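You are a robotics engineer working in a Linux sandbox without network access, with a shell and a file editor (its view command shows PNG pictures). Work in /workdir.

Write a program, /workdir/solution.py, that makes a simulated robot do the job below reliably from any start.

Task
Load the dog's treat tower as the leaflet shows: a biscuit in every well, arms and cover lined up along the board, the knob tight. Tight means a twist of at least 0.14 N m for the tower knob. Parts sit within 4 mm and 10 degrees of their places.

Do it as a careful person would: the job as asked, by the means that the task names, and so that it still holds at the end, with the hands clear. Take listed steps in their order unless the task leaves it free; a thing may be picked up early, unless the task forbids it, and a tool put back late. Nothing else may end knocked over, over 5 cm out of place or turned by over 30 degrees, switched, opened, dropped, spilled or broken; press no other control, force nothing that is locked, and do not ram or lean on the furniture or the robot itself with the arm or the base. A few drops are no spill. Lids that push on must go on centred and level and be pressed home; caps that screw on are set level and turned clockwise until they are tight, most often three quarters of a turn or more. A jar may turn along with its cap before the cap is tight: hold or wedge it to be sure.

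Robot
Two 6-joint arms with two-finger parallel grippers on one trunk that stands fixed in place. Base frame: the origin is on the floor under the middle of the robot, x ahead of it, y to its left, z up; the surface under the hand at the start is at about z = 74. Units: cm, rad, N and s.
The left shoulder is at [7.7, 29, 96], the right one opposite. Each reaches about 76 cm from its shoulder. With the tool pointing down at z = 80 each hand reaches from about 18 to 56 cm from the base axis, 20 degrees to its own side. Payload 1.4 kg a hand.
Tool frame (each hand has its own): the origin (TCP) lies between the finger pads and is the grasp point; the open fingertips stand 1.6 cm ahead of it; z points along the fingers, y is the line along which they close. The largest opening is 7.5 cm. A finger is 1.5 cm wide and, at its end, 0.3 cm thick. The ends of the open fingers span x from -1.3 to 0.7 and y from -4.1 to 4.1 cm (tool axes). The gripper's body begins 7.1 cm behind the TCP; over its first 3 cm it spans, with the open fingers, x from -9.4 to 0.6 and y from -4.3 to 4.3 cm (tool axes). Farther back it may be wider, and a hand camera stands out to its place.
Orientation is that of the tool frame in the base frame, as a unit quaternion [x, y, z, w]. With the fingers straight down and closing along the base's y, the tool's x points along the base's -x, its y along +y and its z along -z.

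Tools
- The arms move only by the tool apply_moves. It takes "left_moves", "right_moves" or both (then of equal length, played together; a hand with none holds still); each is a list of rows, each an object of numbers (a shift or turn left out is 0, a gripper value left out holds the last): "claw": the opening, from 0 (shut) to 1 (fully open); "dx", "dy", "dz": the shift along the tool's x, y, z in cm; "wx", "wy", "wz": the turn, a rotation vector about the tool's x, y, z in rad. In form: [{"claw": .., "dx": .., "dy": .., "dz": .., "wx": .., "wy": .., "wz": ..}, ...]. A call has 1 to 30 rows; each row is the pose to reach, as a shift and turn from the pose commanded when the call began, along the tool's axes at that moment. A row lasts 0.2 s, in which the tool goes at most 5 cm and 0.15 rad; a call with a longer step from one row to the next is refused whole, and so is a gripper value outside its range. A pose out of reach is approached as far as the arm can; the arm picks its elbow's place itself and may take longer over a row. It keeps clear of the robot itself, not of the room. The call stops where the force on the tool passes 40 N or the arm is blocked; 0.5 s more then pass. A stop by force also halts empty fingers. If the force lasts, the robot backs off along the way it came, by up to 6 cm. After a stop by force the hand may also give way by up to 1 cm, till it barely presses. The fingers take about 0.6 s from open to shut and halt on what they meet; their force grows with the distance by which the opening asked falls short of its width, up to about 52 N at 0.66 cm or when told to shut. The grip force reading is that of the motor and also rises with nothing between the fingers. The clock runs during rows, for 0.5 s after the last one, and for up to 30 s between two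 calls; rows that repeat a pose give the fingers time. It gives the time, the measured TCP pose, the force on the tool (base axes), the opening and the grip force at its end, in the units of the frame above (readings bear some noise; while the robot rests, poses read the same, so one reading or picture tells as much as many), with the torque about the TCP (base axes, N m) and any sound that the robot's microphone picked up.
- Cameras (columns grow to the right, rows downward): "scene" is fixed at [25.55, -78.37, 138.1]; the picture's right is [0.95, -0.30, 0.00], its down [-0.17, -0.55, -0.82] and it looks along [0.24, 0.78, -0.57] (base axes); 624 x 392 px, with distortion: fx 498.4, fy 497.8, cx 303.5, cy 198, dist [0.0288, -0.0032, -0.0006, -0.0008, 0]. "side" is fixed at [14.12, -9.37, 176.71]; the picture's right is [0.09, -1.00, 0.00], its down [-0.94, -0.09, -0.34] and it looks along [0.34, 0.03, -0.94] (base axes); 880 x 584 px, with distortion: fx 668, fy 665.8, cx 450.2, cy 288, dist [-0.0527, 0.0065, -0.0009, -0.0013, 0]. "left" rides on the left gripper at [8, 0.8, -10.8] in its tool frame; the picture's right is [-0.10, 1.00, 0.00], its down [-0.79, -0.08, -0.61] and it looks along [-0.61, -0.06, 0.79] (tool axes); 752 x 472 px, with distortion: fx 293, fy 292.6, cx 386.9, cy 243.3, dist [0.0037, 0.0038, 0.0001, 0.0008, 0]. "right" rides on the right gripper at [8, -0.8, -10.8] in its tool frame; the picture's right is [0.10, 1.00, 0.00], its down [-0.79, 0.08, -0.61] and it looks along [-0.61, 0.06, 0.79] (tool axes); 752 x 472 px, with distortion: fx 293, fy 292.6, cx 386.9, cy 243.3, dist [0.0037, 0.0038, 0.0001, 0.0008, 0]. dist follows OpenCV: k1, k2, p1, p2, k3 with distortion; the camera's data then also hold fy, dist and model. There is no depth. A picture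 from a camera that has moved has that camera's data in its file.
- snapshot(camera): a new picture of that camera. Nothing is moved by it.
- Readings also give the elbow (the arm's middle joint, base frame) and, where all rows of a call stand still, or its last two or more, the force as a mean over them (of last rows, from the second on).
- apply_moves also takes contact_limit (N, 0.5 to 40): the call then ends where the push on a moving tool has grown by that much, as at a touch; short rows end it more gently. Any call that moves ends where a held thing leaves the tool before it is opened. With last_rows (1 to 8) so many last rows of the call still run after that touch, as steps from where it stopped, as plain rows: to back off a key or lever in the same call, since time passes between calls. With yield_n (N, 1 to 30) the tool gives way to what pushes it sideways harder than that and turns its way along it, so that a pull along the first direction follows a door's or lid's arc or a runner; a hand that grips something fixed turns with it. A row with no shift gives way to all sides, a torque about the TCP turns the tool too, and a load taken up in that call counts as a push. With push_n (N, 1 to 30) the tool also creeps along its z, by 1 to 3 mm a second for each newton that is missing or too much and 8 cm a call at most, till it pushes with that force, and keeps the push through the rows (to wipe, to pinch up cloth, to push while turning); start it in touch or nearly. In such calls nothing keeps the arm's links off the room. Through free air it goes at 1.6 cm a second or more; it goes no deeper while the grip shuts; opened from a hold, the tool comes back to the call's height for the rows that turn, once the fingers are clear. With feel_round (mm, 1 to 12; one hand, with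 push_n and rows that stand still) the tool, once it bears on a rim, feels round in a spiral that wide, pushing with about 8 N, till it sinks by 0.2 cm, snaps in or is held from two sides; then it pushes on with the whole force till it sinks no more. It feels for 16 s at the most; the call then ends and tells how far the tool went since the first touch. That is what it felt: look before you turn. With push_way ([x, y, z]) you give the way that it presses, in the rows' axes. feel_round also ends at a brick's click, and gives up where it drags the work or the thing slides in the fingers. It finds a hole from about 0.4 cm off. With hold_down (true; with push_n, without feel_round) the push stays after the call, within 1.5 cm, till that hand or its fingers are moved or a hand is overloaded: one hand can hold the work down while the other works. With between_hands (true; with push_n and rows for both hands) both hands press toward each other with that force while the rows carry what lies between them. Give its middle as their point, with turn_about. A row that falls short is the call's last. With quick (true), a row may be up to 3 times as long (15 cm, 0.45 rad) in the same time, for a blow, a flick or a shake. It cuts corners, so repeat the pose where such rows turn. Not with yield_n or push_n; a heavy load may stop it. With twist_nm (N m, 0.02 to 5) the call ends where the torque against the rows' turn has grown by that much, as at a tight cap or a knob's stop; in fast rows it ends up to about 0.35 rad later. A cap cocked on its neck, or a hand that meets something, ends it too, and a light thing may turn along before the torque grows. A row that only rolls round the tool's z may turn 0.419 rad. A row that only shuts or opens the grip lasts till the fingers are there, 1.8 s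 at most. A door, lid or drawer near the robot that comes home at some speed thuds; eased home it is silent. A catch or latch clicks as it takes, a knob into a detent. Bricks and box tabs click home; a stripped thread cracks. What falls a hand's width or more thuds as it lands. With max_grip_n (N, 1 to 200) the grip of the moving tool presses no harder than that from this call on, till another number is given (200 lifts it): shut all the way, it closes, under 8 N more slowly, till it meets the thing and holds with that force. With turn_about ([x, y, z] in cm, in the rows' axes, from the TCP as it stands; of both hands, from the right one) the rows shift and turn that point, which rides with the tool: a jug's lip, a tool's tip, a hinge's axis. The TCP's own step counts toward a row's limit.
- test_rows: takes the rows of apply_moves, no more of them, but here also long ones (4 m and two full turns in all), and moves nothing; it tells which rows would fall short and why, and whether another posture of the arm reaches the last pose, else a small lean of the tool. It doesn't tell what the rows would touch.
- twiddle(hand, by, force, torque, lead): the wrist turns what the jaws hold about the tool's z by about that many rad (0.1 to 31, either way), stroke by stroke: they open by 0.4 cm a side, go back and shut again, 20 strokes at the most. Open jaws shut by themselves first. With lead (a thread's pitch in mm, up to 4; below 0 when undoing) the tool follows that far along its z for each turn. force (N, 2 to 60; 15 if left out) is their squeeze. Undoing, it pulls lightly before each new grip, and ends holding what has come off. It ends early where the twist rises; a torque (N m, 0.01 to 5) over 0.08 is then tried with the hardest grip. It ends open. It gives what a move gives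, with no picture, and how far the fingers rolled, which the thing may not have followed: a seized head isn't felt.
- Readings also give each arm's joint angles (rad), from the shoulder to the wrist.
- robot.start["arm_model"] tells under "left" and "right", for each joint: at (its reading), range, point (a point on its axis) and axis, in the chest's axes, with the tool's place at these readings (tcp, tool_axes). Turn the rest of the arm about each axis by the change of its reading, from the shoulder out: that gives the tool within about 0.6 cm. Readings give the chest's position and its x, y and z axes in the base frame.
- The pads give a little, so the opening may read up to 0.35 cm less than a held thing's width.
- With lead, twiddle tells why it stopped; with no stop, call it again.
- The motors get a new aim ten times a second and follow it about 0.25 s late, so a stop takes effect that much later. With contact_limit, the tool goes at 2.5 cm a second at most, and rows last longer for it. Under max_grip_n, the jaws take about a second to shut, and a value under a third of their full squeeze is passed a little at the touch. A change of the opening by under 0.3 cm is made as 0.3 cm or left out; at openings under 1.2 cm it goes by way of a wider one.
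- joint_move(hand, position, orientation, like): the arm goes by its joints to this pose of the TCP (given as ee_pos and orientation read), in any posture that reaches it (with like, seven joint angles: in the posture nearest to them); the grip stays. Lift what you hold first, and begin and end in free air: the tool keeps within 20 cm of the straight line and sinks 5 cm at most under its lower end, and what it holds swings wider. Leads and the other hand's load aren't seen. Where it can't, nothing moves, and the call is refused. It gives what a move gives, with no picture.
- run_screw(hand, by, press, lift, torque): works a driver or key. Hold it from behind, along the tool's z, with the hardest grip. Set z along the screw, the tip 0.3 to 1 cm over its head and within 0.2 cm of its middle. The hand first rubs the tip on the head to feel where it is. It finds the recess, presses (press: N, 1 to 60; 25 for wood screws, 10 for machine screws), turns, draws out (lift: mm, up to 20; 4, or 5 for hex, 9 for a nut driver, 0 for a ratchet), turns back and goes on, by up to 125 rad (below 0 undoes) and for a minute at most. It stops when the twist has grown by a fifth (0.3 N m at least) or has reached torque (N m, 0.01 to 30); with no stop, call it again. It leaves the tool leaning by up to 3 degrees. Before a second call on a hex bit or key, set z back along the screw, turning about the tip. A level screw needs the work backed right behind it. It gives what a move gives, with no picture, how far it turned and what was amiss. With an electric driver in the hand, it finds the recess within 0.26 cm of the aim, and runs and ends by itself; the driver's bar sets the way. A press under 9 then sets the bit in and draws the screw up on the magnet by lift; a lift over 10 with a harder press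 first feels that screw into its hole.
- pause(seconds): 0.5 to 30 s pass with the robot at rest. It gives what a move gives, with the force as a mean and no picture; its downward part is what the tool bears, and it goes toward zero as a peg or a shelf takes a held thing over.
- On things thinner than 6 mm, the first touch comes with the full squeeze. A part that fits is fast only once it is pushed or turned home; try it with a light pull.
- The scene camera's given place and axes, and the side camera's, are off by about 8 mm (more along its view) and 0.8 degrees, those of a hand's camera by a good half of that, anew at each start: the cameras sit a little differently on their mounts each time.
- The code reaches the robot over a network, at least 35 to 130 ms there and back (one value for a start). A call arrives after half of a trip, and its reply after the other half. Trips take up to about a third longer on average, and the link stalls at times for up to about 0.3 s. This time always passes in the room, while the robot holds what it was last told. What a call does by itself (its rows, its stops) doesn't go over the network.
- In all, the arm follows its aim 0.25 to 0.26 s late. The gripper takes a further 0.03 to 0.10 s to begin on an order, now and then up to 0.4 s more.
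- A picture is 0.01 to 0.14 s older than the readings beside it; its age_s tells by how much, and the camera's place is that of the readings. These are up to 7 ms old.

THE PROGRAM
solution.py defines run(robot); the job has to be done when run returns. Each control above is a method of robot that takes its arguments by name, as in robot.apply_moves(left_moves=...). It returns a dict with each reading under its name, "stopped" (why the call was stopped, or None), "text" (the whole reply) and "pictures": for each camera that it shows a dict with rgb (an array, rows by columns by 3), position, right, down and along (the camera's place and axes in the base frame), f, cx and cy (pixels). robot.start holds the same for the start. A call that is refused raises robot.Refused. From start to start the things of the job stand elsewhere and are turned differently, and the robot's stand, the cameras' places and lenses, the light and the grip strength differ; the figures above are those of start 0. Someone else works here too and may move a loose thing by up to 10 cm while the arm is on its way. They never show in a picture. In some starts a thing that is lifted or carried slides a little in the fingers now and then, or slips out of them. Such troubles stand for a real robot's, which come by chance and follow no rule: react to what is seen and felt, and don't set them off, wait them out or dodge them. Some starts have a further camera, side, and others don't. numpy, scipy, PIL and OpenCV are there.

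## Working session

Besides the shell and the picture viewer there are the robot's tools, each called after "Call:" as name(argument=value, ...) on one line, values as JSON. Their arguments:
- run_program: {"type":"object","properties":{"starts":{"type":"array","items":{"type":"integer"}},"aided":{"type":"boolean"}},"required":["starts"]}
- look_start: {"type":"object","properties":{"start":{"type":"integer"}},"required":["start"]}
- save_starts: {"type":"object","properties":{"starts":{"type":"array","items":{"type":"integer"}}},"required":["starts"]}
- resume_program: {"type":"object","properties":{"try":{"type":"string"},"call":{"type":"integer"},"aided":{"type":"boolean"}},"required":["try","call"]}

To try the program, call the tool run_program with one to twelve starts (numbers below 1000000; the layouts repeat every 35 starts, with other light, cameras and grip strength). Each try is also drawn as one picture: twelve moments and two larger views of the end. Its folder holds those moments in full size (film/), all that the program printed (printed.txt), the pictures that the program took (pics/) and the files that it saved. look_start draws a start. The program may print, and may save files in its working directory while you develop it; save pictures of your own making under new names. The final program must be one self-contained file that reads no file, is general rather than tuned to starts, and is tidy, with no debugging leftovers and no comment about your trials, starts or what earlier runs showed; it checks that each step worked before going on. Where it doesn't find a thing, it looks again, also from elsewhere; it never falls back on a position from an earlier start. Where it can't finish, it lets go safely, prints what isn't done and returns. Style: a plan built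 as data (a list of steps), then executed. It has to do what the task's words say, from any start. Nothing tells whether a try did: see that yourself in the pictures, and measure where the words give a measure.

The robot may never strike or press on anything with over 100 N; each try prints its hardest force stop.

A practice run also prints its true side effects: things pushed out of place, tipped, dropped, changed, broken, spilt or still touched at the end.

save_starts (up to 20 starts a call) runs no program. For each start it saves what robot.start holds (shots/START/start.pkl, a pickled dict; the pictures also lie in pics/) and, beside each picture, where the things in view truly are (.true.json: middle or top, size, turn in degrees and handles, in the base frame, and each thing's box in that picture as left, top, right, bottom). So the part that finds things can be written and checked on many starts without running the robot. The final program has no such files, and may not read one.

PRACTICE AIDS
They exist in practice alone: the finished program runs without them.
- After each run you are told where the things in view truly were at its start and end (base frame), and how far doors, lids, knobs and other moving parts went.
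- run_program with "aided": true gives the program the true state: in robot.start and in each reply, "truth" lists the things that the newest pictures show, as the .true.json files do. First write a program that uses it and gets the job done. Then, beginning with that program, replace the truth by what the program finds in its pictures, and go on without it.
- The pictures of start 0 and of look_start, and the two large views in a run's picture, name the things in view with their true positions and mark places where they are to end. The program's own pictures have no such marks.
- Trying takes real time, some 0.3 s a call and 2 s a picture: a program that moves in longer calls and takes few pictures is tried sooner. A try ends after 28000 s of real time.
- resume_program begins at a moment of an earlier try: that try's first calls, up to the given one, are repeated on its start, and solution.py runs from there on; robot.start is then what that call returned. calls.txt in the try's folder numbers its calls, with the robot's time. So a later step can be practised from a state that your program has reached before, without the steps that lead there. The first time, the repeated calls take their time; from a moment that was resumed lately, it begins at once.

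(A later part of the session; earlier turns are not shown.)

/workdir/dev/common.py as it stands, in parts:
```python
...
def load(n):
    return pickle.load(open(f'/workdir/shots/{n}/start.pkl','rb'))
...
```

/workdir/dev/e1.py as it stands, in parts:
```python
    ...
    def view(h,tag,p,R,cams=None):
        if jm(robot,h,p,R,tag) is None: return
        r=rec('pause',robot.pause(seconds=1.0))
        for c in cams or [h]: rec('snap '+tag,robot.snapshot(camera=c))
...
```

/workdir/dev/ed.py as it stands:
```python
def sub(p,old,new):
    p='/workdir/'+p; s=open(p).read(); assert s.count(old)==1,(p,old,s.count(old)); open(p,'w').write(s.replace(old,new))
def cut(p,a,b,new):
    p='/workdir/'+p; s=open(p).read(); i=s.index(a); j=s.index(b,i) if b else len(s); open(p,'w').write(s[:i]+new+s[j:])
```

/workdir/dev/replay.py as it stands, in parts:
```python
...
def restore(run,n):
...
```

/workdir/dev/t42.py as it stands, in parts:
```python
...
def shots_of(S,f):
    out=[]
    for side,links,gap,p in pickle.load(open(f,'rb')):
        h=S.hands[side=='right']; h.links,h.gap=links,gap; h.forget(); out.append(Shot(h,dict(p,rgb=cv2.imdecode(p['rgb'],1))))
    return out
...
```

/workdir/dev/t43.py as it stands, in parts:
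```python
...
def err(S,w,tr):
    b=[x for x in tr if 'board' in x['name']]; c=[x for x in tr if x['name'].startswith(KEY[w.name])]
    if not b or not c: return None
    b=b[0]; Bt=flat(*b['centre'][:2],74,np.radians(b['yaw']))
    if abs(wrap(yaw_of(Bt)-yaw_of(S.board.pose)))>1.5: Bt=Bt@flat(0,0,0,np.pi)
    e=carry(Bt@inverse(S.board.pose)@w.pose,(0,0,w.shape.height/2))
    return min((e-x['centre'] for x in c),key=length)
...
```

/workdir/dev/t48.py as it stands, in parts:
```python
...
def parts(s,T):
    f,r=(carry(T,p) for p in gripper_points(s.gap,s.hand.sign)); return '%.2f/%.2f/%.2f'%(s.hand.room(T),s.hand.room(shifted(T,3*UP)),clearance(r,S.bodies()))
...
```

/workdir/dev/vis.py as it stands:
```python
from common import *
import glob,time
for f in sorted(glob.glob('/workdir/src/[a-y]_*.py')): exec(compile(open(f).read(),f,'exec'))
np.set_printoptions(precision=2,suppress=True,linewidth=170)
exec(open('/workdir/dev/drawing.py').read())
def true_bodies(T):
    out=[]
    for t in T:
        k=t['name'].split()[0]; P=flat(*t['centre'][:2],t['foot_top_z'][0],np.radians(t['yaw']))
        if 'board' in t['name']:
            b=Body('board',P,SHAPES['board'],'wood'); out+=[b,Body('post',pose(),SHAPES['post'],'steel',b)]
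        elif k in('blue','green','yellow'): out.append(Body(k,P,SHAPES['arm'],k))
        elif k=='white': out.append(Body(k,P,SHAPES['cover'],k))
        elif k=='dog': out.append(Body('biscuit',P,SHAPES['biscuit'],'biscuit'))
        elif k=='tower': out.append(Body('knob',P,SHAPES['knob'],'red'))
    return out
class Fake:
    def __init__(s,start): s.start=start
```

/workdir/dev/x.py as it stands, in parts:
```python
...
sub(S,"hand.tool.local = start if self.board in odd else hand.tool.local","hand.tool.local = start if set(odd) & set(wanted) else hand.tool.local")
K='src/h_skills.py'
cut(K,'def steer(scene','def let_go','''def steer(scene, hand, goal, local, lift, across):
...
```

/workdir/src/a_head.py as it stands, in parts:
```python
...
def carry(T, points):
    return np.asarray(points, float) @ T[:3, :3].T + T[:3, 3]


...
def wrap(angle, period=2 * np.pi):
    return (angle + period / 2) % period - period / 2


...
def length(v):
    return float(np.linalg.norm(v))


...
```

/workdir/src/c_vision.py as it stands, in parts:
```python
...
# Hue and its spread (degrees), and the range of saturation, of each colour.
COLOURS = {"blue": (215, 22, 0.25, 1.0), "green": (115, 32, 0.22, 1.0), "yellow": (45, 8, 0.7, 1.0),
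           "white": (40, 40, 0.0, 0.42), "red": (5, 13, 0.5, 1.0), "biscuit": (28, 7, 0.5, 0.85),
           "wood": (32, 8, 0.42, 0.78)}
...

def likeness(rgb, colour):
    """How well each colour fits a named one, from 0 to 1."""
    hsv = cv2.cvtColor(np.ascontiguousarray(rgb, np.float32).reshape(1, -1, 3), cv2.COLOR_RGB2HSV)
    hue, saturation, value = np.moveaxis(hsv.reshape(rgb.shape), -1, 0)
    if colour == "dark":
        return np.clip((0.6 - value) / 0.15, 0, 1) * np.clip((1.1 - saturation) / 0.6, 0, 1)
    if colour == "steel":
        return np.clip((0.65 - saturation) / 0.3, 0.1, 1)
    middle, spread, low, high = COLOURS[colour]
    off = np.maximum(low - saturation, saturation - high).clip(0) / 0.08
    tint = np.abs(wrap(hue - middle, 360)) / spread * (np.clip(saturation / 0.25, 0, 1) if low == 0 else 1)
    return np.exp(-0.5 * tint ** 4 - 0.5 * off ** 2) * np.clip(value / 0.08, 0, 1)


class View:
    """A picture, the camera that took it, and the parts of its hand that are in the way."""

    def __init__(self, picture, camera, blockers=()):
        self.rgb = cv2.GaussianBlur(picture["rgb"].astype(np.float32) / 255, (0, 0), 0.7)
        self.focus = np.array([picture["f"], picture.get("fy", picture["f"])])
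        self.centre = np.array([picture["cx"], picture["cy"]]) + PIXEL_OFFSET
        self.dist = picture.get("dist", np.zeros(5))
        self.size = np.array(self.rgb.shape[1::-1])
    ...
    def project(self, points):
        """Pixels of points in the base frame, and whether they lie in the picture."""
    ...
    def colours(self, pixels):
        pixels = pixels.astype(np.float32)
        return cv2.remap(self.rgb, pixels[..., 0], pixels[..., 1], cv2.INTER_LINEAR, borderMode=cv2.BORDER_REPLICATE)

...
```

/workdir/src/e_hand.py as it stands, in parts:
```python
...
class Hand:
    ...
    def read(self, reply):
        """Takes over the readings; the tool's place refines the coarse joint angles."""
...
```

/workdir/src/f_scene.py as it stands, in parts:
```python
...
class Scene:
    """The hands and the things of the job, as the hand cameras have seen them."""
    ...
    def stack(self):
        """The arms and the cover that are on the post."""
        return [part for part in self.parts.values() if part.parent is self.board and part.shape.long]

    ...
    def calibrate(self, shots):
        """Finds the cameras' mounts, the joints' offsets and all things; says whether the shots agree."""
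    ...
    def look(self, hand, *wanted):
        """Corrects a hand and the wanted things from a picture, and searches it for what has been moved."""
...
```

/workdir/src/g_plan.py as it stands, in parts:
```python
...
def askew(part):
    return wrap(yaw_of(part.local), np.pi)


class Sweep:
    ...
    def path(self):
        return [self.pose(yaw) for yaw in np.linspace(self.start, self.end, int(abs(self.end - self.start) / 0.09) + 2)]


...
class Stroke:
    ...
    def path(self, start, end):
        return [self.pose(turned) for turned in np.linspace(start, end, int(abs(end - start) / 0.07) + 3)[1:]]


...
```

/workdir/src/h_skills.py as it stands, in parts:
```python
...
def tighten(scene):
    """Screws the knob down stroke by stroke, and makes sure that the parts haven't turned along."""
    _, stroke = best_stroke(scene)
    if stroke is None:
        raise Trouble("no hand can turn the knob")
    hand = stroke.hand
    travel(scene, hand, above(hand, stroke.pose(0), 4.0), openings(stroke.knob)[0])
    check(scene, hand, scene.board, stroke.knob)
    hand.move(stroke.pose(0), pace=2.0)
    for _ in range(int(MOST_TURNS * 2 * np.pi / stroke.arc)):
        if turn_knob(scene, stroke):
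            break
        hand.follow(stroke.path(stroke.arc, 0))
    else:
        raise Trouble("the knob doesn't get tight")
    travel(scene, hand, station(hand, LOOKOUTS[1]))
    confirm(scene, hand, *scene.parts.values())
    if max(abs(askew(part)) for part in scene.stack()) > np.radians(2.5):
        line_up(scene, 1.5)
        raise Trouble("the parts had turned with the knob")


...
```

```bash
cd /workdir && cat src/g_plan.py; sed -n '/STEP tighten/,$p' runs/046_start6/log.txt | grep -v " look" | cut -c1-150 | tail -22;  tail -22 runs/046_start6/log.txt | cut -c1-250
```

```text
# ---------------------------------------------------------------- planning
TILTS = np.radians([15, 20, 25, 30, 35, 40, 45, 48, 51, 54])
TOWER_TILTS = np.radians(np.arange(25, 66, 5))
TIP = np.array([0.7, 0.0, 1.6])
HIGH = 92.5
STAND_EDGE = (14.5, 84.0)
TRAIL = 12.0
SKEW, CAGE = np.radians(30), 2 * END_R + 0.3
# For each kind of thing: the fingertips' height above its foot, and the tilt (degrees) that suits it.
HOLDS = {"arm": (0.3, 25), "cover": (0.3, 25), "biscuit": (0.35, 42), "knob": (0.7, 45)}
WIDTHS = {"arm": WAIST, "cover": WAIST, "biscuit": 3.0, "knob": 3.9}


def clearance(points, bodies):
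    """How far points stay from the bodies, which are taken to reach down to the table."""
    least, points = 5.0, np.atleast_2d(points)
    for body in bodies:
        local = carry(inverse(body.pose), points)
        for solid in body.shape.solids:
            near = local[np.linalg.norm((local - solid.middle)[:, :2], axis=1) < solid.radius + 2.5]
            if len(near):
                least = min(least, (near @ solid.uppers[:, :3].T + solid.uppers[:, 3]).max(1).min())
    return least


def pinch(point, tilt, yaw=0.0):
    """The tool's pose with the lowest corner of its fingertips at a point."""
    T = tool_pose(point, yaw, tilt)
    return shifted(T, -T[:3, :3] @ TIP)


def shortfall(margin, least, ample):
    return np.inf if margin < least else 4 * max(0.0, 1 - margin / ample) ** 2


def strain(hand, T, lift=0.0):
    """The cost of reaching a pose, and the one above it."""
    room = hand.room(T)
    return shortfall(min(room, hand.room(shifted(T, UP * lift))) if lift and room > 0 else room, 0.0, 0.3)


def body_gap(hand, T, gap):
    """How far the gripper stays outside the zones that the robot keeps free around its stand and its shoulder."""
    points = carry(hand.chain.forward(hand.angles(T)), gripper_points(gap, hand.sign)[1])
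    stand = np.linalg.norm((points[:, ::2] - STAND_EDGE).clip(0), axis=1).min() - 2.4
    return min(stand, np.linalg.norm((points - hand.base)[:, :2], axis=1).min() - 8.5)


def crowding(hand, T, gap, bodies, touched=()):
    """The cost of the gripper's nearness to things; its fingers may come close to those that are touched."""
    fingers, rest = (carry(T, points) for points in gripper_points(gap, hand.sign))
    near = clearance(fingers, [body for body in bodies if body not in touched])
    far = min(clearance(rest, bodies), rest[:, 2].min() - TABLE)
    return shortfall(near, 0.15, 0.8) + shortfall(far, 0.4, 2.0) + shortfall(body_gap(hand, T, gap), 0.0, 1.5)


def leaning(tilt, liked):
    return ((np.degrees(tilt) - liked) / 20) ** 2


def easiest(options, further):
    """The cheapest of (cost, option) pairs; the further cost is worked out only where it may matter."""
    least, best = np.inf, None
    for cost, option in sorted(options, key=lambda pair: pair[0]):
        if cost < least and (total := cost + further(option)) < least:
            least, best = total, option
    return least, best


def grips(thing):
    """Ways to hold a thing, each a cost and the tool's pose in the thing's frame."""
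    height, liked = HOLDS[thing.kind]
    return [(leaning(tilt, liked), pinch((-0.3, 0, height), tilt)) for tilt in TILTS]


def openings(thing):
    return [round(WIDTHS[thing.kind] + more, 1) for more in (2.0, 1.2)]


def best_pick(scene, hand, thing, grip, at):
    """The cost of taking a thing that lies at a pose, and the turn and the opening to take it with."""
    turns = np.arange(SYMMETRY[thing.kind]) * 2 * np.pi / SYMMETRY[thing.kind]
    costs = [(strain(hand, at @ flat(0, 0, 0, a) @ grip, 4.0), a) for a in turns]
    options = [(cost + 0.5 * i, (a, gap)) for cost, a in costs for i, gap in enumerate(openings(thing))]
    return easiest(options, lambda o: crowding(hand, at @ flat(0, 0, 0, o[0]) @ grip, o[1], scene.bodies(thing)))


class Goal:
    """Where a thing may be let go: poses in a body's frame (or the base's), each with its cost."""

    def __init__(self, body, lift, options):
        self.body, self.lift, self.options = body, lift, options

    def pose(self, local, lift=0.0):
        return shifted(self.body.pose @ local if self.body else local, UP * lift)

    def best(self, scene, hand, thing, grip):
        """The cost of bringing a thing here with a grip, and the pose to give it."""
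        options = [(cost + strain(hand, self.pose(T) @ grip, self.lift), T) for cost, T in self.options]
        gap, touched = openings(thing)[1], [self.body] + [p for p in scene.things if p.parent is not None]
        return easiest(options, lambda T: crowding(hand, self.pose(T) @ grip, gap, scene.bodies(thing), touched))


def best_carry(scene, thing, goal, at=None):
    """The cost of the best way to take a thing (and bring it to a goal), and its hand, grip, turn and opening."""
    picks = []
    for hand in scene.hands:
        for cost, grip in grips(thing):
            more, how = best_pick(scene, hand, thing, grip, thing.pose if at is None else at)
            if how:
                picks.append((cost + more, (hand, grip, *how)))
    return easiest(picks, lambda way: goal.best(scene, way[0], thing, way[1])[0] if goal else 0.0)


def room_at(scene, thing, T):
    """How far a thing that lay at a pose would be from the others."""
    rim = np.vstack([solid.points[::4] for solid in thing.shape.solids]) * (1, 1, 0)
    return clearance(carry(T, rim), scene.bodies(thing))


def free_spots(scene, thing, goal=None):
    """Bare places on the table, each with the cost of taking the thing from there on to a goal."""
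    spots = [flat(x, y, TABLE, yaw) for x in range(30, 56, 5) for y in range(-30, 31, 5)
             for yaw in (TURNS[:18:3] if thing.shape.long else [0])]
    spots = [T for T in spots if T[0, 3] > 34 * thing.shape.long and room_at(scene, thing, T) > 2.0]
    costs = [best_carry(scene, thing, goal, T)[0] if goal else 0.0 for T in spots]
    turns = TURNS[::18] if thing.shape.long else TURNS[::2]
    return Goal(None, 3.0, [(cost, T @ flat(0, 0, 0, yaw)) for cost, T in zip(costs, spots) if cost < np.inf
                            for yaw in turns])


def trailed(T, way, distance):
    """Where a part comes to lie when its end at -x is drawn so far toward a heading."""
    yaw = way + np.pi + 2 * np.arctan(np.tan(wrap(yaw_of(T) - way - np.pi) / 2) * np.exp(-distance / TRAIL))
    return flat(*(carry(T, (-WELL_AT, 0, 0)) + heading(way) * distance + heading(yaw) * WELL_AT), yaw)


def best_drag(scene, part):
    """The cost of the best way to draw a part to where it can be taken, and its hand, first pose, shift and outcome."""
    options = []
    for hand in scene.hands:
        for T in (part.pose, part.pose @ flat(0, 0, 0, np.pi)):
            end = carry(T, (-WELL_AT, 0, part.shape.height - 0.9))
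            poses = [(leaning(tilt, 40), pinch(end, tilt, hand.outward(end))) for tilt in TILTS]
            cost, first = easiest(poses, lambda P: strain(hand, P, 3.0) + crowding(hand, P, 0.0, scene.bodies(part)))
            options += [(cost + 0.2 * distance, (hand, first, T, hand.outward(end) + np.pi + aside, distance))
                        for aside in np.linspace(-0.8, 0.8, 5) for distance in (5, 8, 11, 14)]

    def further(option):
        hand, first, T, way, distance = option
        if min(room_at(scene, part, trailed(T, way, d)) for d in np.linspace(2, distance, 5)) < 0.8:
            return np.inf
        last = shifted(first, heading(way) * distance)
        return (strain(hand, last, 3.0) + crowding(hand, last, 0.0, scene.bodies(part))
                + best_carry(scene, part, None, trailed(T, way, distance))[0])

    return easiest(options, further)


def askew(part):
    return wrap(yaw_of(part.local), np.pi)


class Sweep:
    """The fingers' way along with a part's near end, around the post: behind that end to push it, or else around it."""

    def __init__(self, scene, hand, height, start, end, tilt, pushing):
        self.scene, self.hand, self.height, self.start, self.end, self.tilt = scene, hand, height, start, end, tilt
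        self.way = np.sign(end - start) * pushing
        self.gap = 0.0 if pushing else FULL_GAP

    def pose(self, yaw, back=0.0):
        T = self.scene.board.pose @ flat(0, 0, self.height, yaw)
        centre = carry(T, (-WELL_AT, 0, 0))
        skew = wrap(self.hand.outward(centre) - yaw_of(T))
        around, toward = yaw_of(T) + (np.array([0, skew]) if skew * self.way < 0 else np.clip([skew, skew], -SKEW, SKEW))
        tips = carry(flat(*centre, around), (-back, self.way * (END_R + 0.45), 0))
        return pinch(tips - 0.35 * heading(toward), self.tilt, toward)

    def entry(self):
        """Where the fingers come down, clear of the part."""
        return self.pose(self.start - 0.2 * self.way, 0.0 if self.way else END_R)

    def path(self):
        return [self.pose(yaw) for yaw in np.linspace(self.start, self.end, int(abs(self.end - self.start) / 0.09) + 2)]


def best_sweep(scene, height, yaw, pushed=None):
    """The best way, if there is any, to bring what lies at a turn in line."""
    sweeps = [Sweep(scene, hand, height, start, end, tilt, pushed is not None)
              for hand in scene.hands for end in (0, np.pi) for tilt in TOWER_TILTS
              for start in (end + wrap(yaw - end), end + wrap(yaw + np.pi - end)) if abs(start - end) < 2.2]
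    options = [(leaning(s.tilt, 42) + 0.5 * abs(s.start - s.end)
                + max(strain(s.hand, T, 3.0) for T in (s.entry(), s.pose(s.start), s.pose(s.end))), s) for s in sweeps]
    touched = [thing for thing in scene.things if thing.parent is not None] + [scene.board]

    def further(s):
        landing = crowding(s.hand, s.entry(), s.gap, scene.bodies(), [scene.board, pushed] if pushed else touched)
        return max(landing, *(crowding(s.hand, T, s.gap, scene.bodies(), touched) for T in s.path()[::-4]))

    return easiest(options, further)[1]


def best_gather(scene, layers):
    """The best way to bring several parts in line at once, if their ends fit between the fingers."""
    turns = np.array([askew(part) for part in layers])
    if np.ptp(turns) > 0.35 or np.abs(turns).max() > 0.45:
        return None
    return best_sweep(scene, layers[0].local[2, 3] + layers[0].shape.height / 2, (turns.min() + turns.max()) / 2)


class Stroke:
    """The fingers' way around the knob on the post, clockwise through an arc that faces the hand's shoulder."""

    def __init__(self, scene, hand, tilt, arc):
        self.knob, self.hand, self.tilt, self.arc = scene.parts["knob"], hand, tilt, arc

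    def pose(self, turned):
        yaw = self.hand.outward(self.knob.place) + self.arc / 2 - turned
        return flat(*self.knob.place, yaw) @ pinch((-0.3, 0, HOLDS["knob"][0]), self.tilt)

    def path(self, start, end):
        return [self.pose(turned) for turned in np.linspace(start, end, int(abs(end - start) / 0.07) + 3)[1:]]


def best_stroke(scene):
    """The cost of the best way to turn the knob, and that way."""
    strokes = [Stroke(scene, hand, tilt, arc) for hand in scene.hands for tilt in TOWER_TILTS
               for arc in np.radians([90, 75, 60, 45, 30])]
    options = [(leaning(s.tilt, 42) + 5 / s.arc + max(strain(s.hand, s.pose(t), 3.0) for t in (0, s.arc)), s) for s in strokes]
    gap, touched = openings(scene.parts["knob"])[0], [scene.board, scene.post, *scene.parts.values()]
    return easiest(options, lambda s: max(crowding(s.hand, T, gap, scene.bodies(), touched) for T in s.path(0, s.arc)[::-4]))
 830  1346  stroke l [50. 90.] left 0.63 M -0.01 0.03 0.06
 841  1368  stroke l [50. 90.] left 0.60 M 0.00 0.03 0.07
 854  1392  stroke l [50. 90.] left 0.56 M -0.01 0.04 0.07
 865  1413  stroke l [50. 90.] left 0.54 M -0.05 0.04 0.06
 876  1435  stroke l [50. 90.] left 0.50 M 0.00 0.04 0.06
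 887  1456  stroke l [50. 90.] left 0.47 M 0.01 0.03 0.07
 898  1478  stroke l [50. 90.] left 0.45 M -0.01 0.03 0.06
 909  1500  stroke l [50. 90.] left 0.42 M 0.01 0.03 0.04
 920  1521  stroke l [50. 90.] left 0.38 M -0.01 0.04 0.08
 931  1542  stroke l [50. 90.] left 0.36 M -0.03 0.01 0.03
 942  1564  stroke l [50. 90.] left 0.33 M -0.06 0.04 0.05
 976  1615  stroke l [50. 90.] left 0.29 M -0.03 0.02 0.09
1010  1667  stroke l [50. 90.] left 0.26 M -0.02 0.03 0.07
1044  1718  stroke l [50. 90.] left 0.23 M -0.06 0.02 0.18
1055  1736  stroke l [50. 90.] left 0.19 M 0.16 0.23 [0.16, 0.22, 0.25, 0.2, 0.5, 0.93]
1057  1740  sweep gather 1 left [184. 180.  40.]
1069  1758  sweep gather 1 left [177. 180.  45.]
1084  1778  sweep gather 2 left [180. 180.  40.]
1096  1794 TROUBLE the parts had turned with the knob
1110  1818  stroke l [45. 90.] left 0.18 M 0.59 0.59 [0.59]
1112  1822 STEP withdraw
1113  1827 END cpu 73
1012  1673  look 190 l d[-0.  -0.1  0.1  0.1  0.1 -0. ] board 0.62/24 knob 0.72/41 est[-0.    0.   13.25] true[ 0.   0.  13.1] yaw -67.5/-6 tilt 0.0/0 0.1s
1044  1718  stroke l [50. 90.] left 0.23 M -0.06 0.02 0.18
1046  1724  look 191 l d[ 0.   0.1 -0.1 -0.   0.2  0. ] board 0.62/23 knob 0.72/41 est[-0.    0.   13.22] true[ 0.   0.  13.1] yaw -68.0/84 tilt 0.0/0 0.1s
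1055  1736  stroke l [50. 90.] left 0.19 M 0.16 0.23 [0.16, 0.22, 0.25, 0.2, 0.5, 0.93]
1057  1740  look 192 l d[ 0.4 -0.1  0.3  0.5  0.8 -0. ] board 0.76/85 blue  0.85/33 yaw -0.9/-1 yello 0.39/35 yaw 0.1/0 green 0.72/36 yaw 0.0/0 cover 0.53/61 yaw 3.7/4 knob 0.73/10 est[-0.    0.   13.23] true[ 0.   0.  13.1] yaw -68.7/70 tilt 0.0/0 0
1057  1740  sweep gather 1 left [184. 180.  40.]
1059  1745  look 193 l d[ 0.2 -0.   0.1  0.1  1.   0.1] board 0.66/65 cover 0.37/47 yaw 4.3/4 0.5s
1064  1752  look 194 l d[ 0.   0.  -0.   0.   0.6 -0. ] board 0.79/65 0.1s
1069  1758  look 195 l d[-0.   0.   0.1  0.1  0.1 -0. ] board 0.79/66 blue  0.45/48 yaw -0.4/-1 yello 0.42/46 yaw -0.3/0 green 0.75/38 yaw -0.1/0 cover 0.29/49 yaw -3.4/1 0.9s
1069  1758  sweep gather 1 left [177. 180.  45.]
1074  1765  look 196 l d[ 0.1  0.2 -0.2 -0.2 -0.   0. ] board 0.75/67 0.1s
1084  1778  look 197 l d[-0.  -0.1  0.2 -0.2  0.1 -0. ] board 0.75/59 blue  0.43/43 yaw -0.4/-1 yello 0.39/48 yaw -0.3/0 green 0.63/41 yaw 1.5/2 cover 0.31/50 yaw -2.5/2 0.9s
1084  1778  sweep gather 2 left [180. 180.  40.]
1091  1789  look 198 l d[-0.1 -0.  -0.2  0.2 -0.3 -0. ] board 0.72/74 0.1s
1096  1794  look 199 l d[ 0.  -0.2  0.1 -0.1  0.  -0. ] board 0.74/61 blue  0.40/43 yaw -0.3/-1 yello 0.35/48 yaw 0.1/0 green 0.68/43 yaw 1.0/1 cover 0.36/50 yaw 0.4/2 1.2s
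1096  1794 TROUBLE the parts had turned with the knob
1098  1802  look 200 l d[ 0.1 -0.  -0.1  0.7 -0.  -0. ] board 0.50/148 knob 0.76/45 est[-0.    0.   13.13] true[ 0.   0.  13.1] yaw -65.5/70 tilt 0.0/0 0.1s
1100  1804  look 201 l d[ 0.1  0.1  0.  -0.2  0.4  0.1] board 0.48/258 knob 0.81/43 est[-0.   0.  13.2] true[ 0.   0.  13.1] yaw -66.0/70 tilt 0.0/0 0.1s
1110  1818  stroke l [45. 90.] left 0.18 M 0.59 0.59 [0.59]
1112  1822  look 202 l d[0.5 0.  0.2 0.6 0.6 0.1] board 0.78/86 blue  0.83/33 yaw -0.8/-1 yello 0.39/34 yaw 0.3/0 green 0.74/36 yaw 0.8/1 cover 0.43/61 yaw 1.1/1 knob 0.79/13 est[-0.    0.   13.16] true[ 0.   0.  13.1] yaw -67.0/70 tilt 0.0/0 0.5s
1112  1822 STEP withdraw
1113  1827 END cpu 73
```

```bash
cd /workdir && for s in 6 5; do python - $s <<'E'
import pickle,glob,sys,re
import numpy as np
d='runs/046_start'+sys.argv[1]; out=[]
for f in sorted(glob.glob(d+'/looks/*.pkl'))[-62:]:
    tr=pickle.load(open(f,'rb'))[4]
    g=lambda k:[x for x in tr if x['name'].startswith(k)]
    if g('treat tower board') and g('white'): out.append('%s:%d/%d'%(f[-7:-4],g('treat tower board')[0]['yaw'],(g('white')[0]['yaw']-g('treat tower board')[0]['yaw']+90)%180-90))
print(*out)
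E
grep -A1 -E "STEP (set_knob|tighten)" runs/046_start$s/log.txt | cut -c1-100; done; tail -12 runs/046_start5/log.txt | cut -c1-220; cd dev; python replay.py 046_start6 192 193 195 197
```

```text
141:91/62 142:91/62 143:91/3 144:91/3 145:91/4 146:91/7 147:91/7 148:91/2 149:91/1 150:91/1 151:91/1 152:91/1 153:91/1 154:91/1 155:91/1 156:91/1 157:91/1 158:91/1 159:91/1 160:91/1 161:91/1 162:91/1 163:91/1 164:91/1 165:91/1 166:91/1 167:91/1 168:91/1 169:91/1 170:91/1 171:91/1 172:91/1 173:91/1 174:91/1 175:91/1 176:91/1 177:91/1 178:91/1 179:91/1 180:91/2 181:91/2 182:91/2 183:91/2 184:91/2 185:91/2 186:91/2 187:91/3 188:91/3 189:91/3 190:91/4 191:91/4 192:90/4 193:90/4 194:90/1 195:90/1 196:90/1 197:90/2 198:90/2 199:90/2 200:90/2 201:90/2 202:89/1
 614   969 STEP set_knob
 614   969  take knob right tilt 51 [ 51.54 -21.76  74.  ]
--
 693  1083 STEP tighten
 696  1093  look 166 l d[ 0.  -0.  -0.1  0.6  0.1 -0. ] board 0.53/123 knob 0.83/33 est[-0.    0.   
086:-85/89 087:-85/89 088:-85/40 089:-85/40 090:-85/40 091:-85/40 092:-85/40 093:-85/40 094:-85/40 095:-85/40 096:-85/40 097:-85/4 098:-85/4 099:-85/5 100:-85/6 101:-85/4 102:-85/2 103:-85/2 104:-85/2 105:-85/2 106:-85/2 107:-85/2 108:-85/2 109:-85/2 110:-85/2 111:-85/2 112:-85/2 113:-85/2 114:-85/2 115:-85/2 116:-85/2 117:-85/2 118:-85/2 119:-85/2 120:-85/2 121:-85/2 122:-85/2 123:-85/2 124:-85/2 125:-85/2 126:-85/2 127:-85/2 128:-85/2 129:-85/2 130:-85/2 131:-85/2 132:-85/2 133:-85/2 134:-85/2 135:-85/2 136:-86/3 137:-86/3 138:-86/3 139:-86/3 140:-86/5 141:-86/4 142:-86/4 143:-86/2 144:-86/1 145:-86/1 146:-86/1 147:-86/1
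 452   760 STEP set_knob
 452   760  take knob left tilt 45 [39.45 -8.15 74.  ]
--
 480   806 STEP tighten
 485   819  look 112 r d[-0.2 -0.1  0.  -0.3  0.3  0. ] board 0.82/154 knob 0.74/41 est[ 0.    0.   
 880  1490  look 141 r d[ 0.   0.   0.1 -0.2  0.5 -0. ] board 0.73/216 blue  0.65/29 yaw -0.4/1 yello 0.76/45 yaw -0.2/1 green 0.81/40 yaw -0.7/0 cover 0.82/51 yaw 3.2/4 0.1s
 880  1490  sweep gather 1 left [183. 180.  40.]
 883  1501  look 142 l d[ 0.   0.1 -0.1  0.4  1.   0. ] board 0.82/69 cover 0.74/43 yaw 3.4/4 0.2s
 888  1508  look 143 l d[ 0.1  0.  -0.  -0.1  0.3  0. ] board 0.83/72 0.1s
 894  1514  look 144 l d[ 0.   0.   0.   0.1 -0.2  0. ] board 0.88/68 blue  0.62/44 yaw 0.5/1 yello 0.84/41 yaw 0.5/1 green 0.72/39 yaw -0.2/0 cover 0.67/43 yaw -0.0/1 0.2s
 894  1514 TROUBLE the parts had turned with the knob
 897  1526  look 145 r d[-0.2 -0.2 -0.   0.1 -0.1  0. ] board 0.81/162 knob 0.76/41 est[-0.   -0.   13.07] true[ 0.   0.  13.1] yaw 25.1/-43 tilt 0.0/0 0.1s
 899  1528  look 146 r d[ 0.1  0.  -0.  -0.4  0.3 -0. ] board 0.75/191 knob 0.83/41 est[-0.   -0.   13.12] true[ 0.   0.  13.1] yaw 27.2/-43 tilt 0.0/0 0.1s
 903  1532  stroke r [40. 90.] left 0.09 M 0.80 0.80 [0.8]
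 905  1537  look 147 r d[ 0.1 -0.   0.1 -0.3  0.1  0. ] board 0.82/255 blue  0.78/35 yaw -0.0/0 yello 0.78/36 yaw -0.0/0 green 0.81/37 yaw -0.2/-1 cover 0.92/65 yaw 0.9/1 knob 0.84/23 est[-0.   -0.   13.11] true[ 0.   0.
 905  1537 STEP withdraw
 906  1541 END cpu 65
192 board 0.72/85 blue arm 0.81/33 yellow arm 0.30/35 green arm 0.80/36 cover 0.52/61 knob 0.67/10
193 board 0.63/65 cover 0.36/47
195 board 0.77/66 blue arm 0.43/48 yellow arm 0.35/46 green arm 0.75/38 cover 0.29/49
197 board 0.73/59 blue arm 0.41/43 yellow arm 0.36/48 green arm 0.59/41 cover 0.31/50
```

View /workdir/dev/a.png

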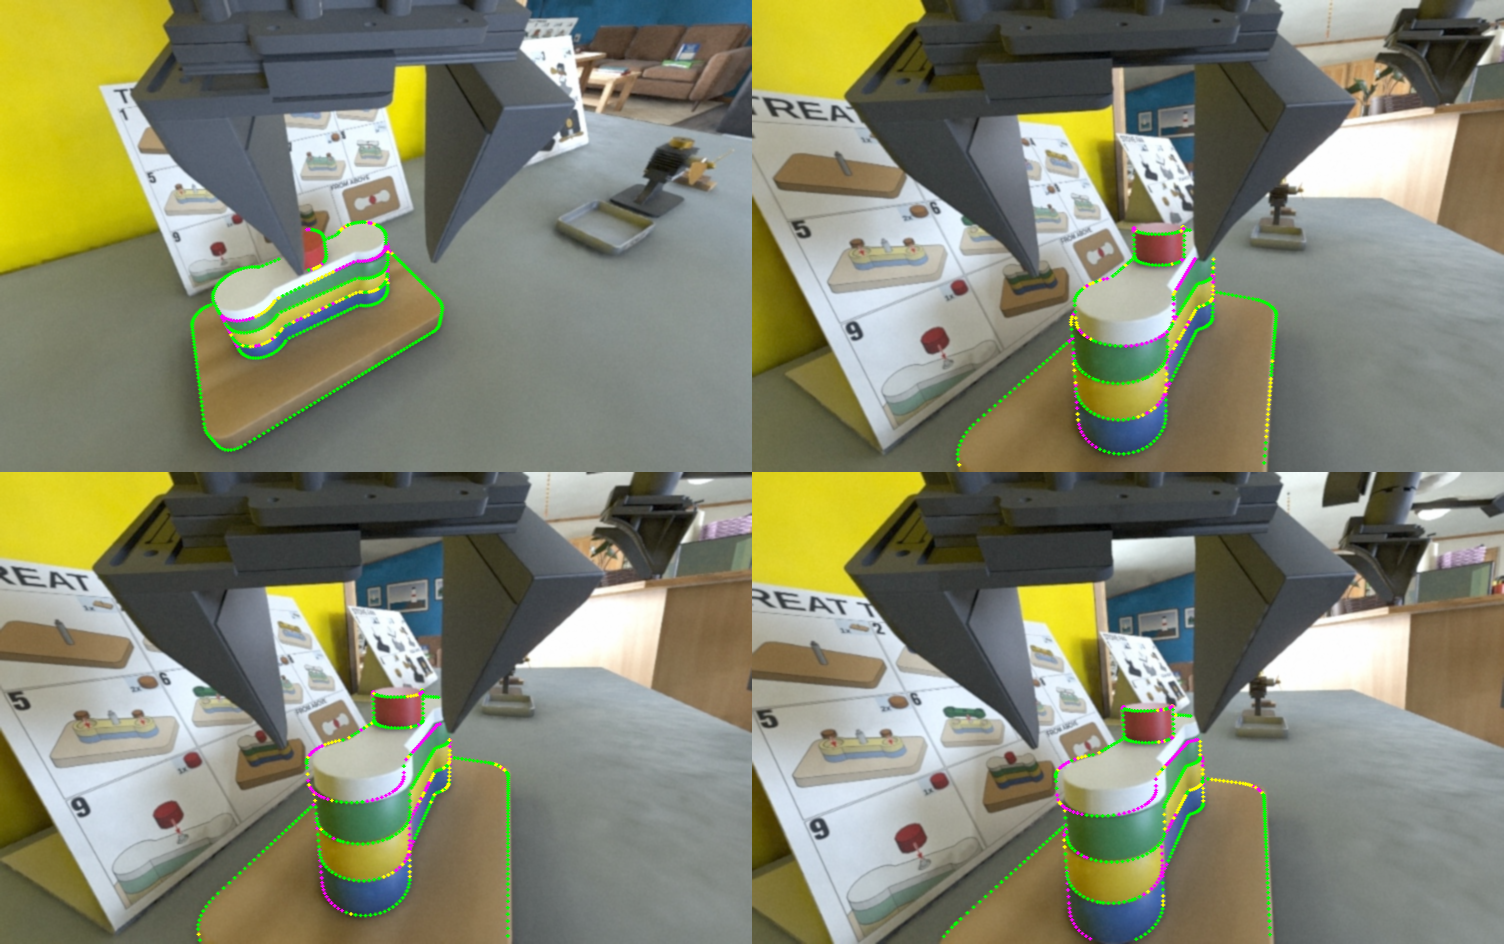

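```bash
cd /workdir/dev && cat > t50.py <<'E'
# cover looks: support and yaw error for variants of white
from t43 import *
import itertools
src=open('/workdir/src/c_vision.py').read(); a=src.index('def likeness'); b=src.index('class View'); base=src[a:b]
items=[]
for d in sorted(glob.glob('/workdir/runs/04[26]_start*')):
    for f in sorted(glob.glob(d+'/looks/*.pkl')):
        if 4 in pickle.load(open(f,'rb'))[2]: items.append((d.split('/')[-1],int(f[-7:-4])))
print(len(items))
for v in sys.argv[1:]:
    exec(base.replace('saturation / 0.25',v),vars(vis)); U={};Y=[];E=[]
    for run,n in items:
        S,hand,wanted,tr=restore(run,n); c=S.parts['cover']
        try: S.look(hand,*wanted)
        except Trouble as e: print(run,n,e); continue
        U.setdefault('H' if c.held else 'P' if c.parent else 'T',[]).append(c.support)
        g=lambda k:[x for x in tr if x['name'].startswith(k)]
        if c.parent is S.board and g('white') and g('treat tower board'):
            Y.append(abs(np.degrees(wrap(askew(c)-np.radians(g('white')[0]['yaw']-g('treat tower board')[0]['yaw']),np.pi))))
        if c.held and (e:=err(S,c,tr)) is not None: E.append(length(e[:2]))
    print(v,*['%s %s'%(k,np.percentile(x,[0,10,50])) for k,x in sorted(U.items())],'yaw',np.percentile(Y,[50,90,100]),'held',np.percentile(E,[50,90,100]))
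E
(python t50.py 'saturation / 0.25' '(saturation - 0.05) / 0.25' > /tmp/a.txt &  python t50.py '(saturation - 0.1) / 0.2' '(saturation-0.1) / 0.4' > /tmp/b.txt; wait); cat /tmp/a.txt /tmp/b.txt; cat t42.py
```

```text
247
042_start0 126 the green arm isn't where it was
042_start15 128 the blue arm isn't where it was
042_start15 135 the blue arm isn't where it was
saturation / 0.25 H [0.53 0.58 0.75] P [0.29 0.55 0.76] T [0.7  0.72 0.88] yaw [0.36 1.38 4.39] held [0.08 0.16 0.26]
042_start0 126 the green arm isn't where it was
042_start15 128 the blue arm isn't where it was
042_start15 135 the blue arm isn't where it was
(saturation - 0.05) / 0.25 H [0.54 0.62 0.76] P [0.35 0.7  0.81] T [0.71 0.76 0.9 ] yaw [0.34 1.28 4.28] held [0.08 0.16 0.26]
247
042_start0 126 the green arm isn't where it was
042_start15 128 the blue arm isn't where it was
042_start15 135 the blue arm isn't where it was
(saturation - 0.1) / 0.2 H [0.52 0.63 0.76] P [0.46 0.71 0.81] T [0.71 0.76 0.9 ] yaw [0.34 1.18 3.76] held [0.08 0.16 0.26]
042_start0 126 the green arm isn't where it was
042_start15 128 the blue arm isn't where it was
042_start15 135 the blue arm isn't where it was
046_start6 202 the yellow arm isn't where it was
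(saturation-0.1) / 0.4 H [0.54 0.63 0.76] P [0.61 0.71 0.82] T [0.71 0.76 0.9 ] yaw [0.33 1.1  3.79] held [0.08 0.16 0.26]
# calibrate again on saved surveys
from replay import *
import glob
def shots_of(S,f):
    out=[]
    for side,links,gap,p in pickle.load(open(f,'rb')):
        h=S.hands[side=='right']; h.links,h.gap=links,gap; h.forget(); out.append(Shot(h,dict(p,rgb=cv2.imdecode(p['rgb'],1))))
    return out
_b=Scene.board_in; G=[]
def board_in(S,shot): T=_b(S,shot); G.append('-' if T is None else '+'); return T
Scene.board_in=board_in
if __name__=='__main__':
  for run in sys.argv[1:]:
    d='/workdir/runs/'+run
    for f in sorted(glob.glob(d+'/survey_*.pkl'))[:3]:
        S=Scene(Fake(pickle.load(open(d+'/start.pkl','rb')) if os.path.exists(d+'/start.pkl') else load(int(run.split('start')[1])))); G.clear()
        t=time.time(); ok=S.calibrate(shots_of(S,f))
        print(run,f[-8:-4],ok,''.join(G),*[np.degrees(h.offset[3:]).round(1) for h in S.hands],'known',sum(t.known for t in S.things),'%.0fs'%(time.time()-t),S.board.place[:2],flush=True)
```

```bash
cd /workdir/dev && cat > t51.py <<'E'
# HSV just inside the outlines of each colour, per run
from t43 import *
for d in sorted(glob.glob('/workdir/runs/04[26]_start*')):
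    run=d.split('/')[-1]; A={}
    fs=sorted(glob.glob(d+'/looks/*.pkl'))
    for f in fs[::6]+fs[-1:]:
        S,hand,wanted,tr=restore(run,int(f[-7:-4]))
        try: S.look(hand,*wanted)
        except Trouble: continue
        for e in S.edges:
            if e.body.colour in('yellow','white','wood','biscuit'):
                p=e.view.project(carry(e.body.pose,e.points))[0]-2.5*e.normal
                A.setdefault(e.body.colour,[]).append(cv2.cvtColor(e.view.colours(p[None,~e.rim]),cv2.COLOR_RGB2HSV)[0]) if (~e.rim).any() else 0
    print(run[-7:],*['%s h%s s%s'%(k[:3],np.percentile(np.vstack(v)[:,0],[10,50,90]).round().astype(int),(np.percentile(np.vstack(v)[:,1],[10,50,90])*100).round().astype(int)) for k,v in sorted(A.items())])
E
python t51.py
```

```text
_start0 bis h[24 28 32] s[53 67 79] whi h[ 27  38 318] s[ 2 25 35] woo h[27 31 33] s[40 50 60] yel h[41 43 46] s[55 66 78]
start12 bis h[28 31 34] s[47 57 67] whi h[ 49  57 150] s[ 4 18 28] woo h[34 37 40] s[33 46 55] yel h[45 49 51] s[52 65 78]
start15 bis h[25 28 32] s[46 65 87] whi h[ 36  43 258] s[ 3 18 29] woo h[28 32 35] s[37 54 64] yel h[41 45 48] s[57 71 82]
start19 bis h[25 28 31] s[49 66 88] whi h[ 34  42 241] s[ 5 21 34] woo h[29 31 34] s[44 54 62] yel h[41 46 48] s[53 71 84]
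start23 bis h[26 27 29] s[60 65 76] whi h[32 39 41] s[12 28 31] woo h[31 32 34] s[44 57 63] yel h[42 44 46] s[71 77 85]
_start4 bis h[26 28 31] s[56 68 78] whi h[35 39 41] s[10 30 41] woo h[31 33 35] s[45 55 66] yel h[41 43 45] s[61 73 84]
_start5 bis h[23 27 31] s[49 63 81] whi h[ 27  38 240] s[ 5 26 39] woo h[27 30 34] s[42 53 66] yel h[38 41 46] s[55 73 86]
_start8 bis h[26 30 33] s[47 65 80] whi h[ 38  46 210] s[ 5 21 34] woo h[32 35 37] s[37 52 62] yel h[43 48 51] s[55 68 77]
start12 bis h[29 32 35] s[45 58 69] whi h[ 51  59 172] s[ 4 15 26] woo h[35 38 40] s[30 47 59] yel h[47 50 52] s[52 69 80]
_start2 bis h[25 30 34] s[46 64 76] whi h[ 35  47 205] s[ 4 18 31] woo h[31 35 37] s[41 51 62] yel h[44 48 50] s[51 66 79]
start21 bis h[24 28 31] s[50 64 76] whi h[ 32  40 259] s[ 2 26 35] woo h[29 32 35] s[40 53 64] yel h[41 44 47] s[60 72 84]
start23 bis h[26 28 30] s[54 62 70] whi h[30 38 42] s[ 6 23 35] woo h[31 33 34] s[47 55 64] yel h[43 45 46] s[69 76 83]
start27 bis h[27 30 33] s[49 61 77] whi h[ 41  47 162] s[ 3 19 30] woo h[31 35 39] s[38 47 60] yel h[44 47 49] s[54 70 81]
start31 bis h[25 27 29] s[50 62 71] whi h[30 38 43] s[ 4 21 36] woo h[29 32 34] s[34 50 62] yel h[42 44 46] s[57 74 81]
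_start5 bis h[23 28 31] s[50 64 82] whi h[ 28  38 336] s[ 5 26 37] woo h[27 30 34] s[41 54 66] yel h[39 42 46] s[55 72 86]
_start6 bis h[28 31 35] s[42 60 79] whi h[ 46  65 208] s[ 8 15 32] woo h[33 36 39] s[35 49 61] yel h[45 48 54] s[55 68 84]
```

```bash
cd /workdir/dev && ls ../shots | wc -l && cat > t52.py <<'E'
from t43 import *
def grey(rgb):
    p=rgb[::4,::4].reshape(-1,3).astype(np.float32); g=np.ones(3)
    for _ in range(2):
        q=p/g; k=(np.ptp(q,axis=1)<0.25*q.max(1))&(p.max(1)<250)&(p.max(1)>25)
        g=np.median(p[k]/p[k].mean(1)[:,None],axis=0)
    return g
if __name__=='__main__':
  G=[]
  for s in sorted(os.listdir('../shots'),key=int):
    st=load(int(s)); G+=[grey(st['pictures'][c]['rgb']) for c in('left','right')]
  G=np.array(G); print('starts',G.mean(0).round(3).tolist(),G.std(0).round(3).tolist(),G.min(0),G.max(0))
  for d in sorted(glob.glob('/workdir/runs/046_start*')):
    run=d.split('/')[-1]; A={}
    for f in sorted(glob.glob(d+'/looks/*.pkl'))[::3]:
        _,side,_,p,_=pickle.load(open(f,'rb')); A.setdefault(side,[]).append(grey(cv2.imdecode(p['rgb'],1)))
    st=load(int(run[9:]))
    print(run,*['%s start %s mean %s sd %s'%(k[0],(100*grey(st['pictures'][k]['rgb'])).round(),(100*np.mean(v,0)).round(),(100*np.std(v,0)).round(1)) for k,v in sorted(A.items())])
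E
python t52.py
```

```text
35
starts [1.0449999570846558, 1.031999945640564, 0.9229999780654907] [0.04100000113248825, 0.014000000432133675, 0.04800000041723251] [0.93 1.   0.82] [1.13 1.07 1.03]
046_start12 l start [101. 104.  95.] mean [100. 102.  98.] sd [1.2 0.3 1.3] r start [ 93. 104. 103.] mean [ 98. 102. 100.] sd [0.7 0.5 0.8]
046_start2 l start [109. 104.  87.] mean [105.  99.  95.] sd [2.8 1.6 4.1] r start [103. 104.  94.] mean [101. 100.  99.] sd [3.1 1.5 4.2]
046_start21 l start [113. 104.  83.] mean [107.  99.  94.] sd [2.8 1.  4.1] r start [107. 103.  90.] mean [104. 100.  96.] sd [2.6 1.8 4.3]
046_start23 l start [107. 104.  89.] mean [106. 103.  91.] sd [0.6 0.5 0.4] r start [105. 102.  93.] mean [107. 101.  92.] sd [1.  0.8 1.5]
046_start27 l start [106. 105.  90.] mean [103. 101.  96.] sd [1.9 1.2 3.3] r start [100. 103.  97.] mean [102. 102.  96.] sd [1.6 1.2 2.5]
046_start31 l start [106. 102.  91.] mean [105. 101.  94.] sd [1.  0.7 1.4] r start [105. 101.  94.] mean [106. 100.  94.] sd [1.2 0.2 1.4]
046_start5 l start [108. 104.  87.] mean [104. 100.  95.] sd [2.2 1.8 3.8] r start [108. 100.  92.] mean [109.  98.  93.] sd [1.8 0.9 2.5]
046_start6 l start [ 98. 104.  97.] mean [ 97. 102. 101.] sd [1.5 1.4 2.7] r start [101. 103.  97.] mean [100. 100. 100.] sd [1.3 0.9 2.4]
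```

```bash
cd /workdir/dev && python - <<'E'
from ed import *
sub('src/c_vision.py',"np.clip(saturation / 0.25, 0, 1)","np.clip((saturation - 0.1) / 0.3, 0, 1)")
sub('src/h_skills.py',"if max(abs(askew(part)) for part in scene.stack()) > np.radians(2.5):","""if any(abs(askew(part)) > np.radians(5.0 if part.kind == "cover" else 2.5) for part in scene.stack()):""")
E
cat > t53.py <<'E'
# yellow looks: support and errors for variants
from t43 import *
items=[]
for d in sorted(glob.glob('/workdir/runs/04[26]_start*')):
    for f in sorted(glob.glob(d+'/looks/*.pkl')):
        if 2 in pickle.load(open(f,'rb'))[2]: items.append((d.split('/')[-1],int(f[-7:-4])))
items=items[::2]+[('046_start6',n) for n in(192,202)]
for v in sys.argv[1:]:
    COLOURS['yellow']=eval(v); U={};Y=[];E=[]
    for run,n in items:
        S,hand,wanted,tr=restore(run,n); c=S.parts['yellow arm']
        try: S.look(hand,*wanted)
        except Trouble as e: 'yellow' in str(e) and print(run,n,e); continue
        U.setdefault('H' if c.held else 'P' if c.parent else 'T',[]).append(c.support)
        g=lambda k:[x for x in tr if x['name'].startswith(k)]
        if c.parent is S.board and g('yellow') and g('treat tower board'):
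            Y.append(abs(np.degrees(wrap(askew(c)-np.radians(g('yellow')[0]['yaw']-g('treat tower board')[0]['yaw']),np.pi))))
        if c.held and (e:=err(S,c,tr)) is not None: E.append(length(e[:2]))
    print(v,*['%s %s'%(k,np.percentile(x,[0,10,50])) for k,x in sorted(U.items())],'yaw',np.percentile(Y,[50,90,100]),'held',np.percentile(E,[50,90,100]))
E
(python t53.py '45,8,0.7,1' '47,8,0.64,1' > /tmp/a.txt &  python t53.py '47,9,0.6,1' '48,9,0.64,1' > /tmp/b.txt; wait); cat /tmp/a.txt /tmp/b.txt
```

```text
45,8,0.7,1 H [0.36 0.48 0.61] P [0.27 0.52 0.69] T [0.39 0.44 0.65] yaw [0.4  1.12 2.67] held [0.15 0.25 0.29]
47,8,0.64,1 H [0.47 0.49 0.63] P [0.45 0.6  0.73] T [0.38 0.5  0.61] yaw [0.37 1.12 2.67] held [0.15 0.25 0.28]
47,9,0.6,1 H [0.5  0.52 0.64] P [0.5  0.66 0.75] T [0.39 0.52 0.59] yaw [0.39 1.13 2.69] held [0.14 0.25 0.28]
48,9,0.64,1 H [0.46 0.48 0.62] P [0.51 0.62 0.73] T [0.37 0.49 0.61] yaw [0.38 1.14 2.66] held [0.15 0.26 0.28]
```

```bash
cd /workdir/dev && python - <<'E'
from ed import *
sub('src/c_vision.py','"yellow": (45, 8, 0.7, 1.0)','"yellow": (47, 9, 0.63, 1.0)')
E
cat > t54.py <<'E'
# calibrate again on saved surveys; compare with what the run found
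from t42 import *
for run in sys.argv[1:]:
    d='/workdir/runs/'+run; f=sorted(glob.glob(d+'/survey_*.pkl'))
    if not f: continue
    st=pickle.load(open(sorted(glob.glob(d+'/state_*.pkl'))[0],'rb'))[0]
    S=Scene(Fake(pickle.load(open(d+'/start.pkl','rb')) if os.path.exists(d+'/start.pkl') else load(int(run.split('start')[1])))); ok=S.calibrate(shots_of(S,f[-1]))
    print(run,ok,sum(t.known for t in S.things),sum(k for k,_,_ in st['things']),np.array([length(t.place-l[:3,3]) for t,(k,l,_) in zip(S.things[:6],st['things'])]).round(1),np.array([t.support for t in S.things[:6]]),flush=True)
E
R=($(cd ../runs; ls -d 03[5-9]_* 04[0-6]_*)); n=${#R[@]}; (python t54.py ${R[@]:0:$((n/2))} > /tmp/a.txt & python t54.py ${R[@]:$((n/2))} > /tmp/b.txt; wait); cat /tmp/a.txt /tmp/b.txt
```

```text
037_start0 False 1 1 [2.8 0.  0.  0.  0.  0. ] [0. 0. 0. 0. 0. 0.]
037_start12 True 12 12 [0. 0. 0. 0. 0. 0.] [0.83 0.75 0.87 0.72 0.96 0.9 ]
037_start15 True 12 12 [0. 0. 0. 0. 0. 0.] [0.81 0.76 0.84 0.74 0.96 0.87]
037_start2 True 12 12 [0. 0. 0. 0. 0. 0.] [0.78 0.7  0.8  0.66 0.89 0.79]
037_start27 True 12 12 [0. 0. 0. 0. 0. 0.] [0.9  0.77 0.85 0.69 0.95 0.91]
037_start4 True 12 12 [0. 0. 0. 0. 0. 0.] [0.69 0.72 0.78 0.68 0.95 0.86]
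037_start6 True 12 12 [0. 0. 0. 0. 0. 0.] [0.86 0.78 0.84 0.65 0.97 0.91]
037_start8 True 12 12 [0. 0. 0. 0. 0. 0.] [0.87 0.77 0.86 0.67 0.91 0.89]
042_start0 True 12 12 [0. 0. 0. 0. 0. 0.] [0.72 0.78 0.73 0.64 0.91 0.87]
042_start12 True 12 12 [0. 0. 0. 0. 0. 0.] [0.83 0.74 0.86 0.71 0.95 0.91]
042_start15 True 12 12 [0. 0. 0. 0. 0. 0.] [0.81 0.75 0.85 0.74 0.96 0.83]
042_start19 True 12 12 [0. 0. 0. 0. 0. 0.] [0.82 0.78 0.83 0.75 0.96 0.91]
042_start23 True 12 12 [0. 0. 0. 0. 0. 0.] [0.8  0.77 0.8  0.7  0.88 0.93]
042_start4 True 12 12 [0. 0. 0. 0. 0. 0.] [0.65 0.73 0.79 0.67 0.95 0.85]
042_start5 True 11 12 [0. 0. 0. 0. 0. 0.] [0.69 0.85 0.8  0.73 0.9  0.87]
042_start8 True 12 12 [0.1 0.  0.1 0.  0.1 0. ] [0.87 0.77 0.86 0.66 0.91 0.9 ]
046_start12 True 12 12 [0. 0. 0. 0. 0. 0.] [0.82 0.75 0.87 0.71 0.96 0.9 ]
046_start2 True 11 12 [  0.    0.  103.1   0.1   0.    0. ] [0.78 0.7  0.18 0.66 0.89 0.79]
046_start21 False 10 12 [0.9 0.8 1.1 0.9 1.  0.4] [0.69 0.78 0.78 0.69 0.89 0.92]
046_start23 True 12 12 [0. 0. 0. 0. 0. 0.] [0.8  0.77 0.79 0.7  0.88 0.93]
046_start27 True 12 12 [0. 0. 0. 0. 0. 0.] [0.89 0.77 0.86 0.68 0.95 0.91]
046_start31 True 12 12 [0. 0. 0. 0. 0. 0.] [0.88 0.86 0.82 0.8  0.97 0.9 ]
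046_start5 True 12 12 [0. 0. 0. 0. 0. 0.] [0.69 0.85 0.8  0.73 0.92 0.87]
046_start6 True 12 12 [0. 0. 0. 0. 0. 0.] [0.86 0.79 0.84 0.65 0.97 0.92]
```

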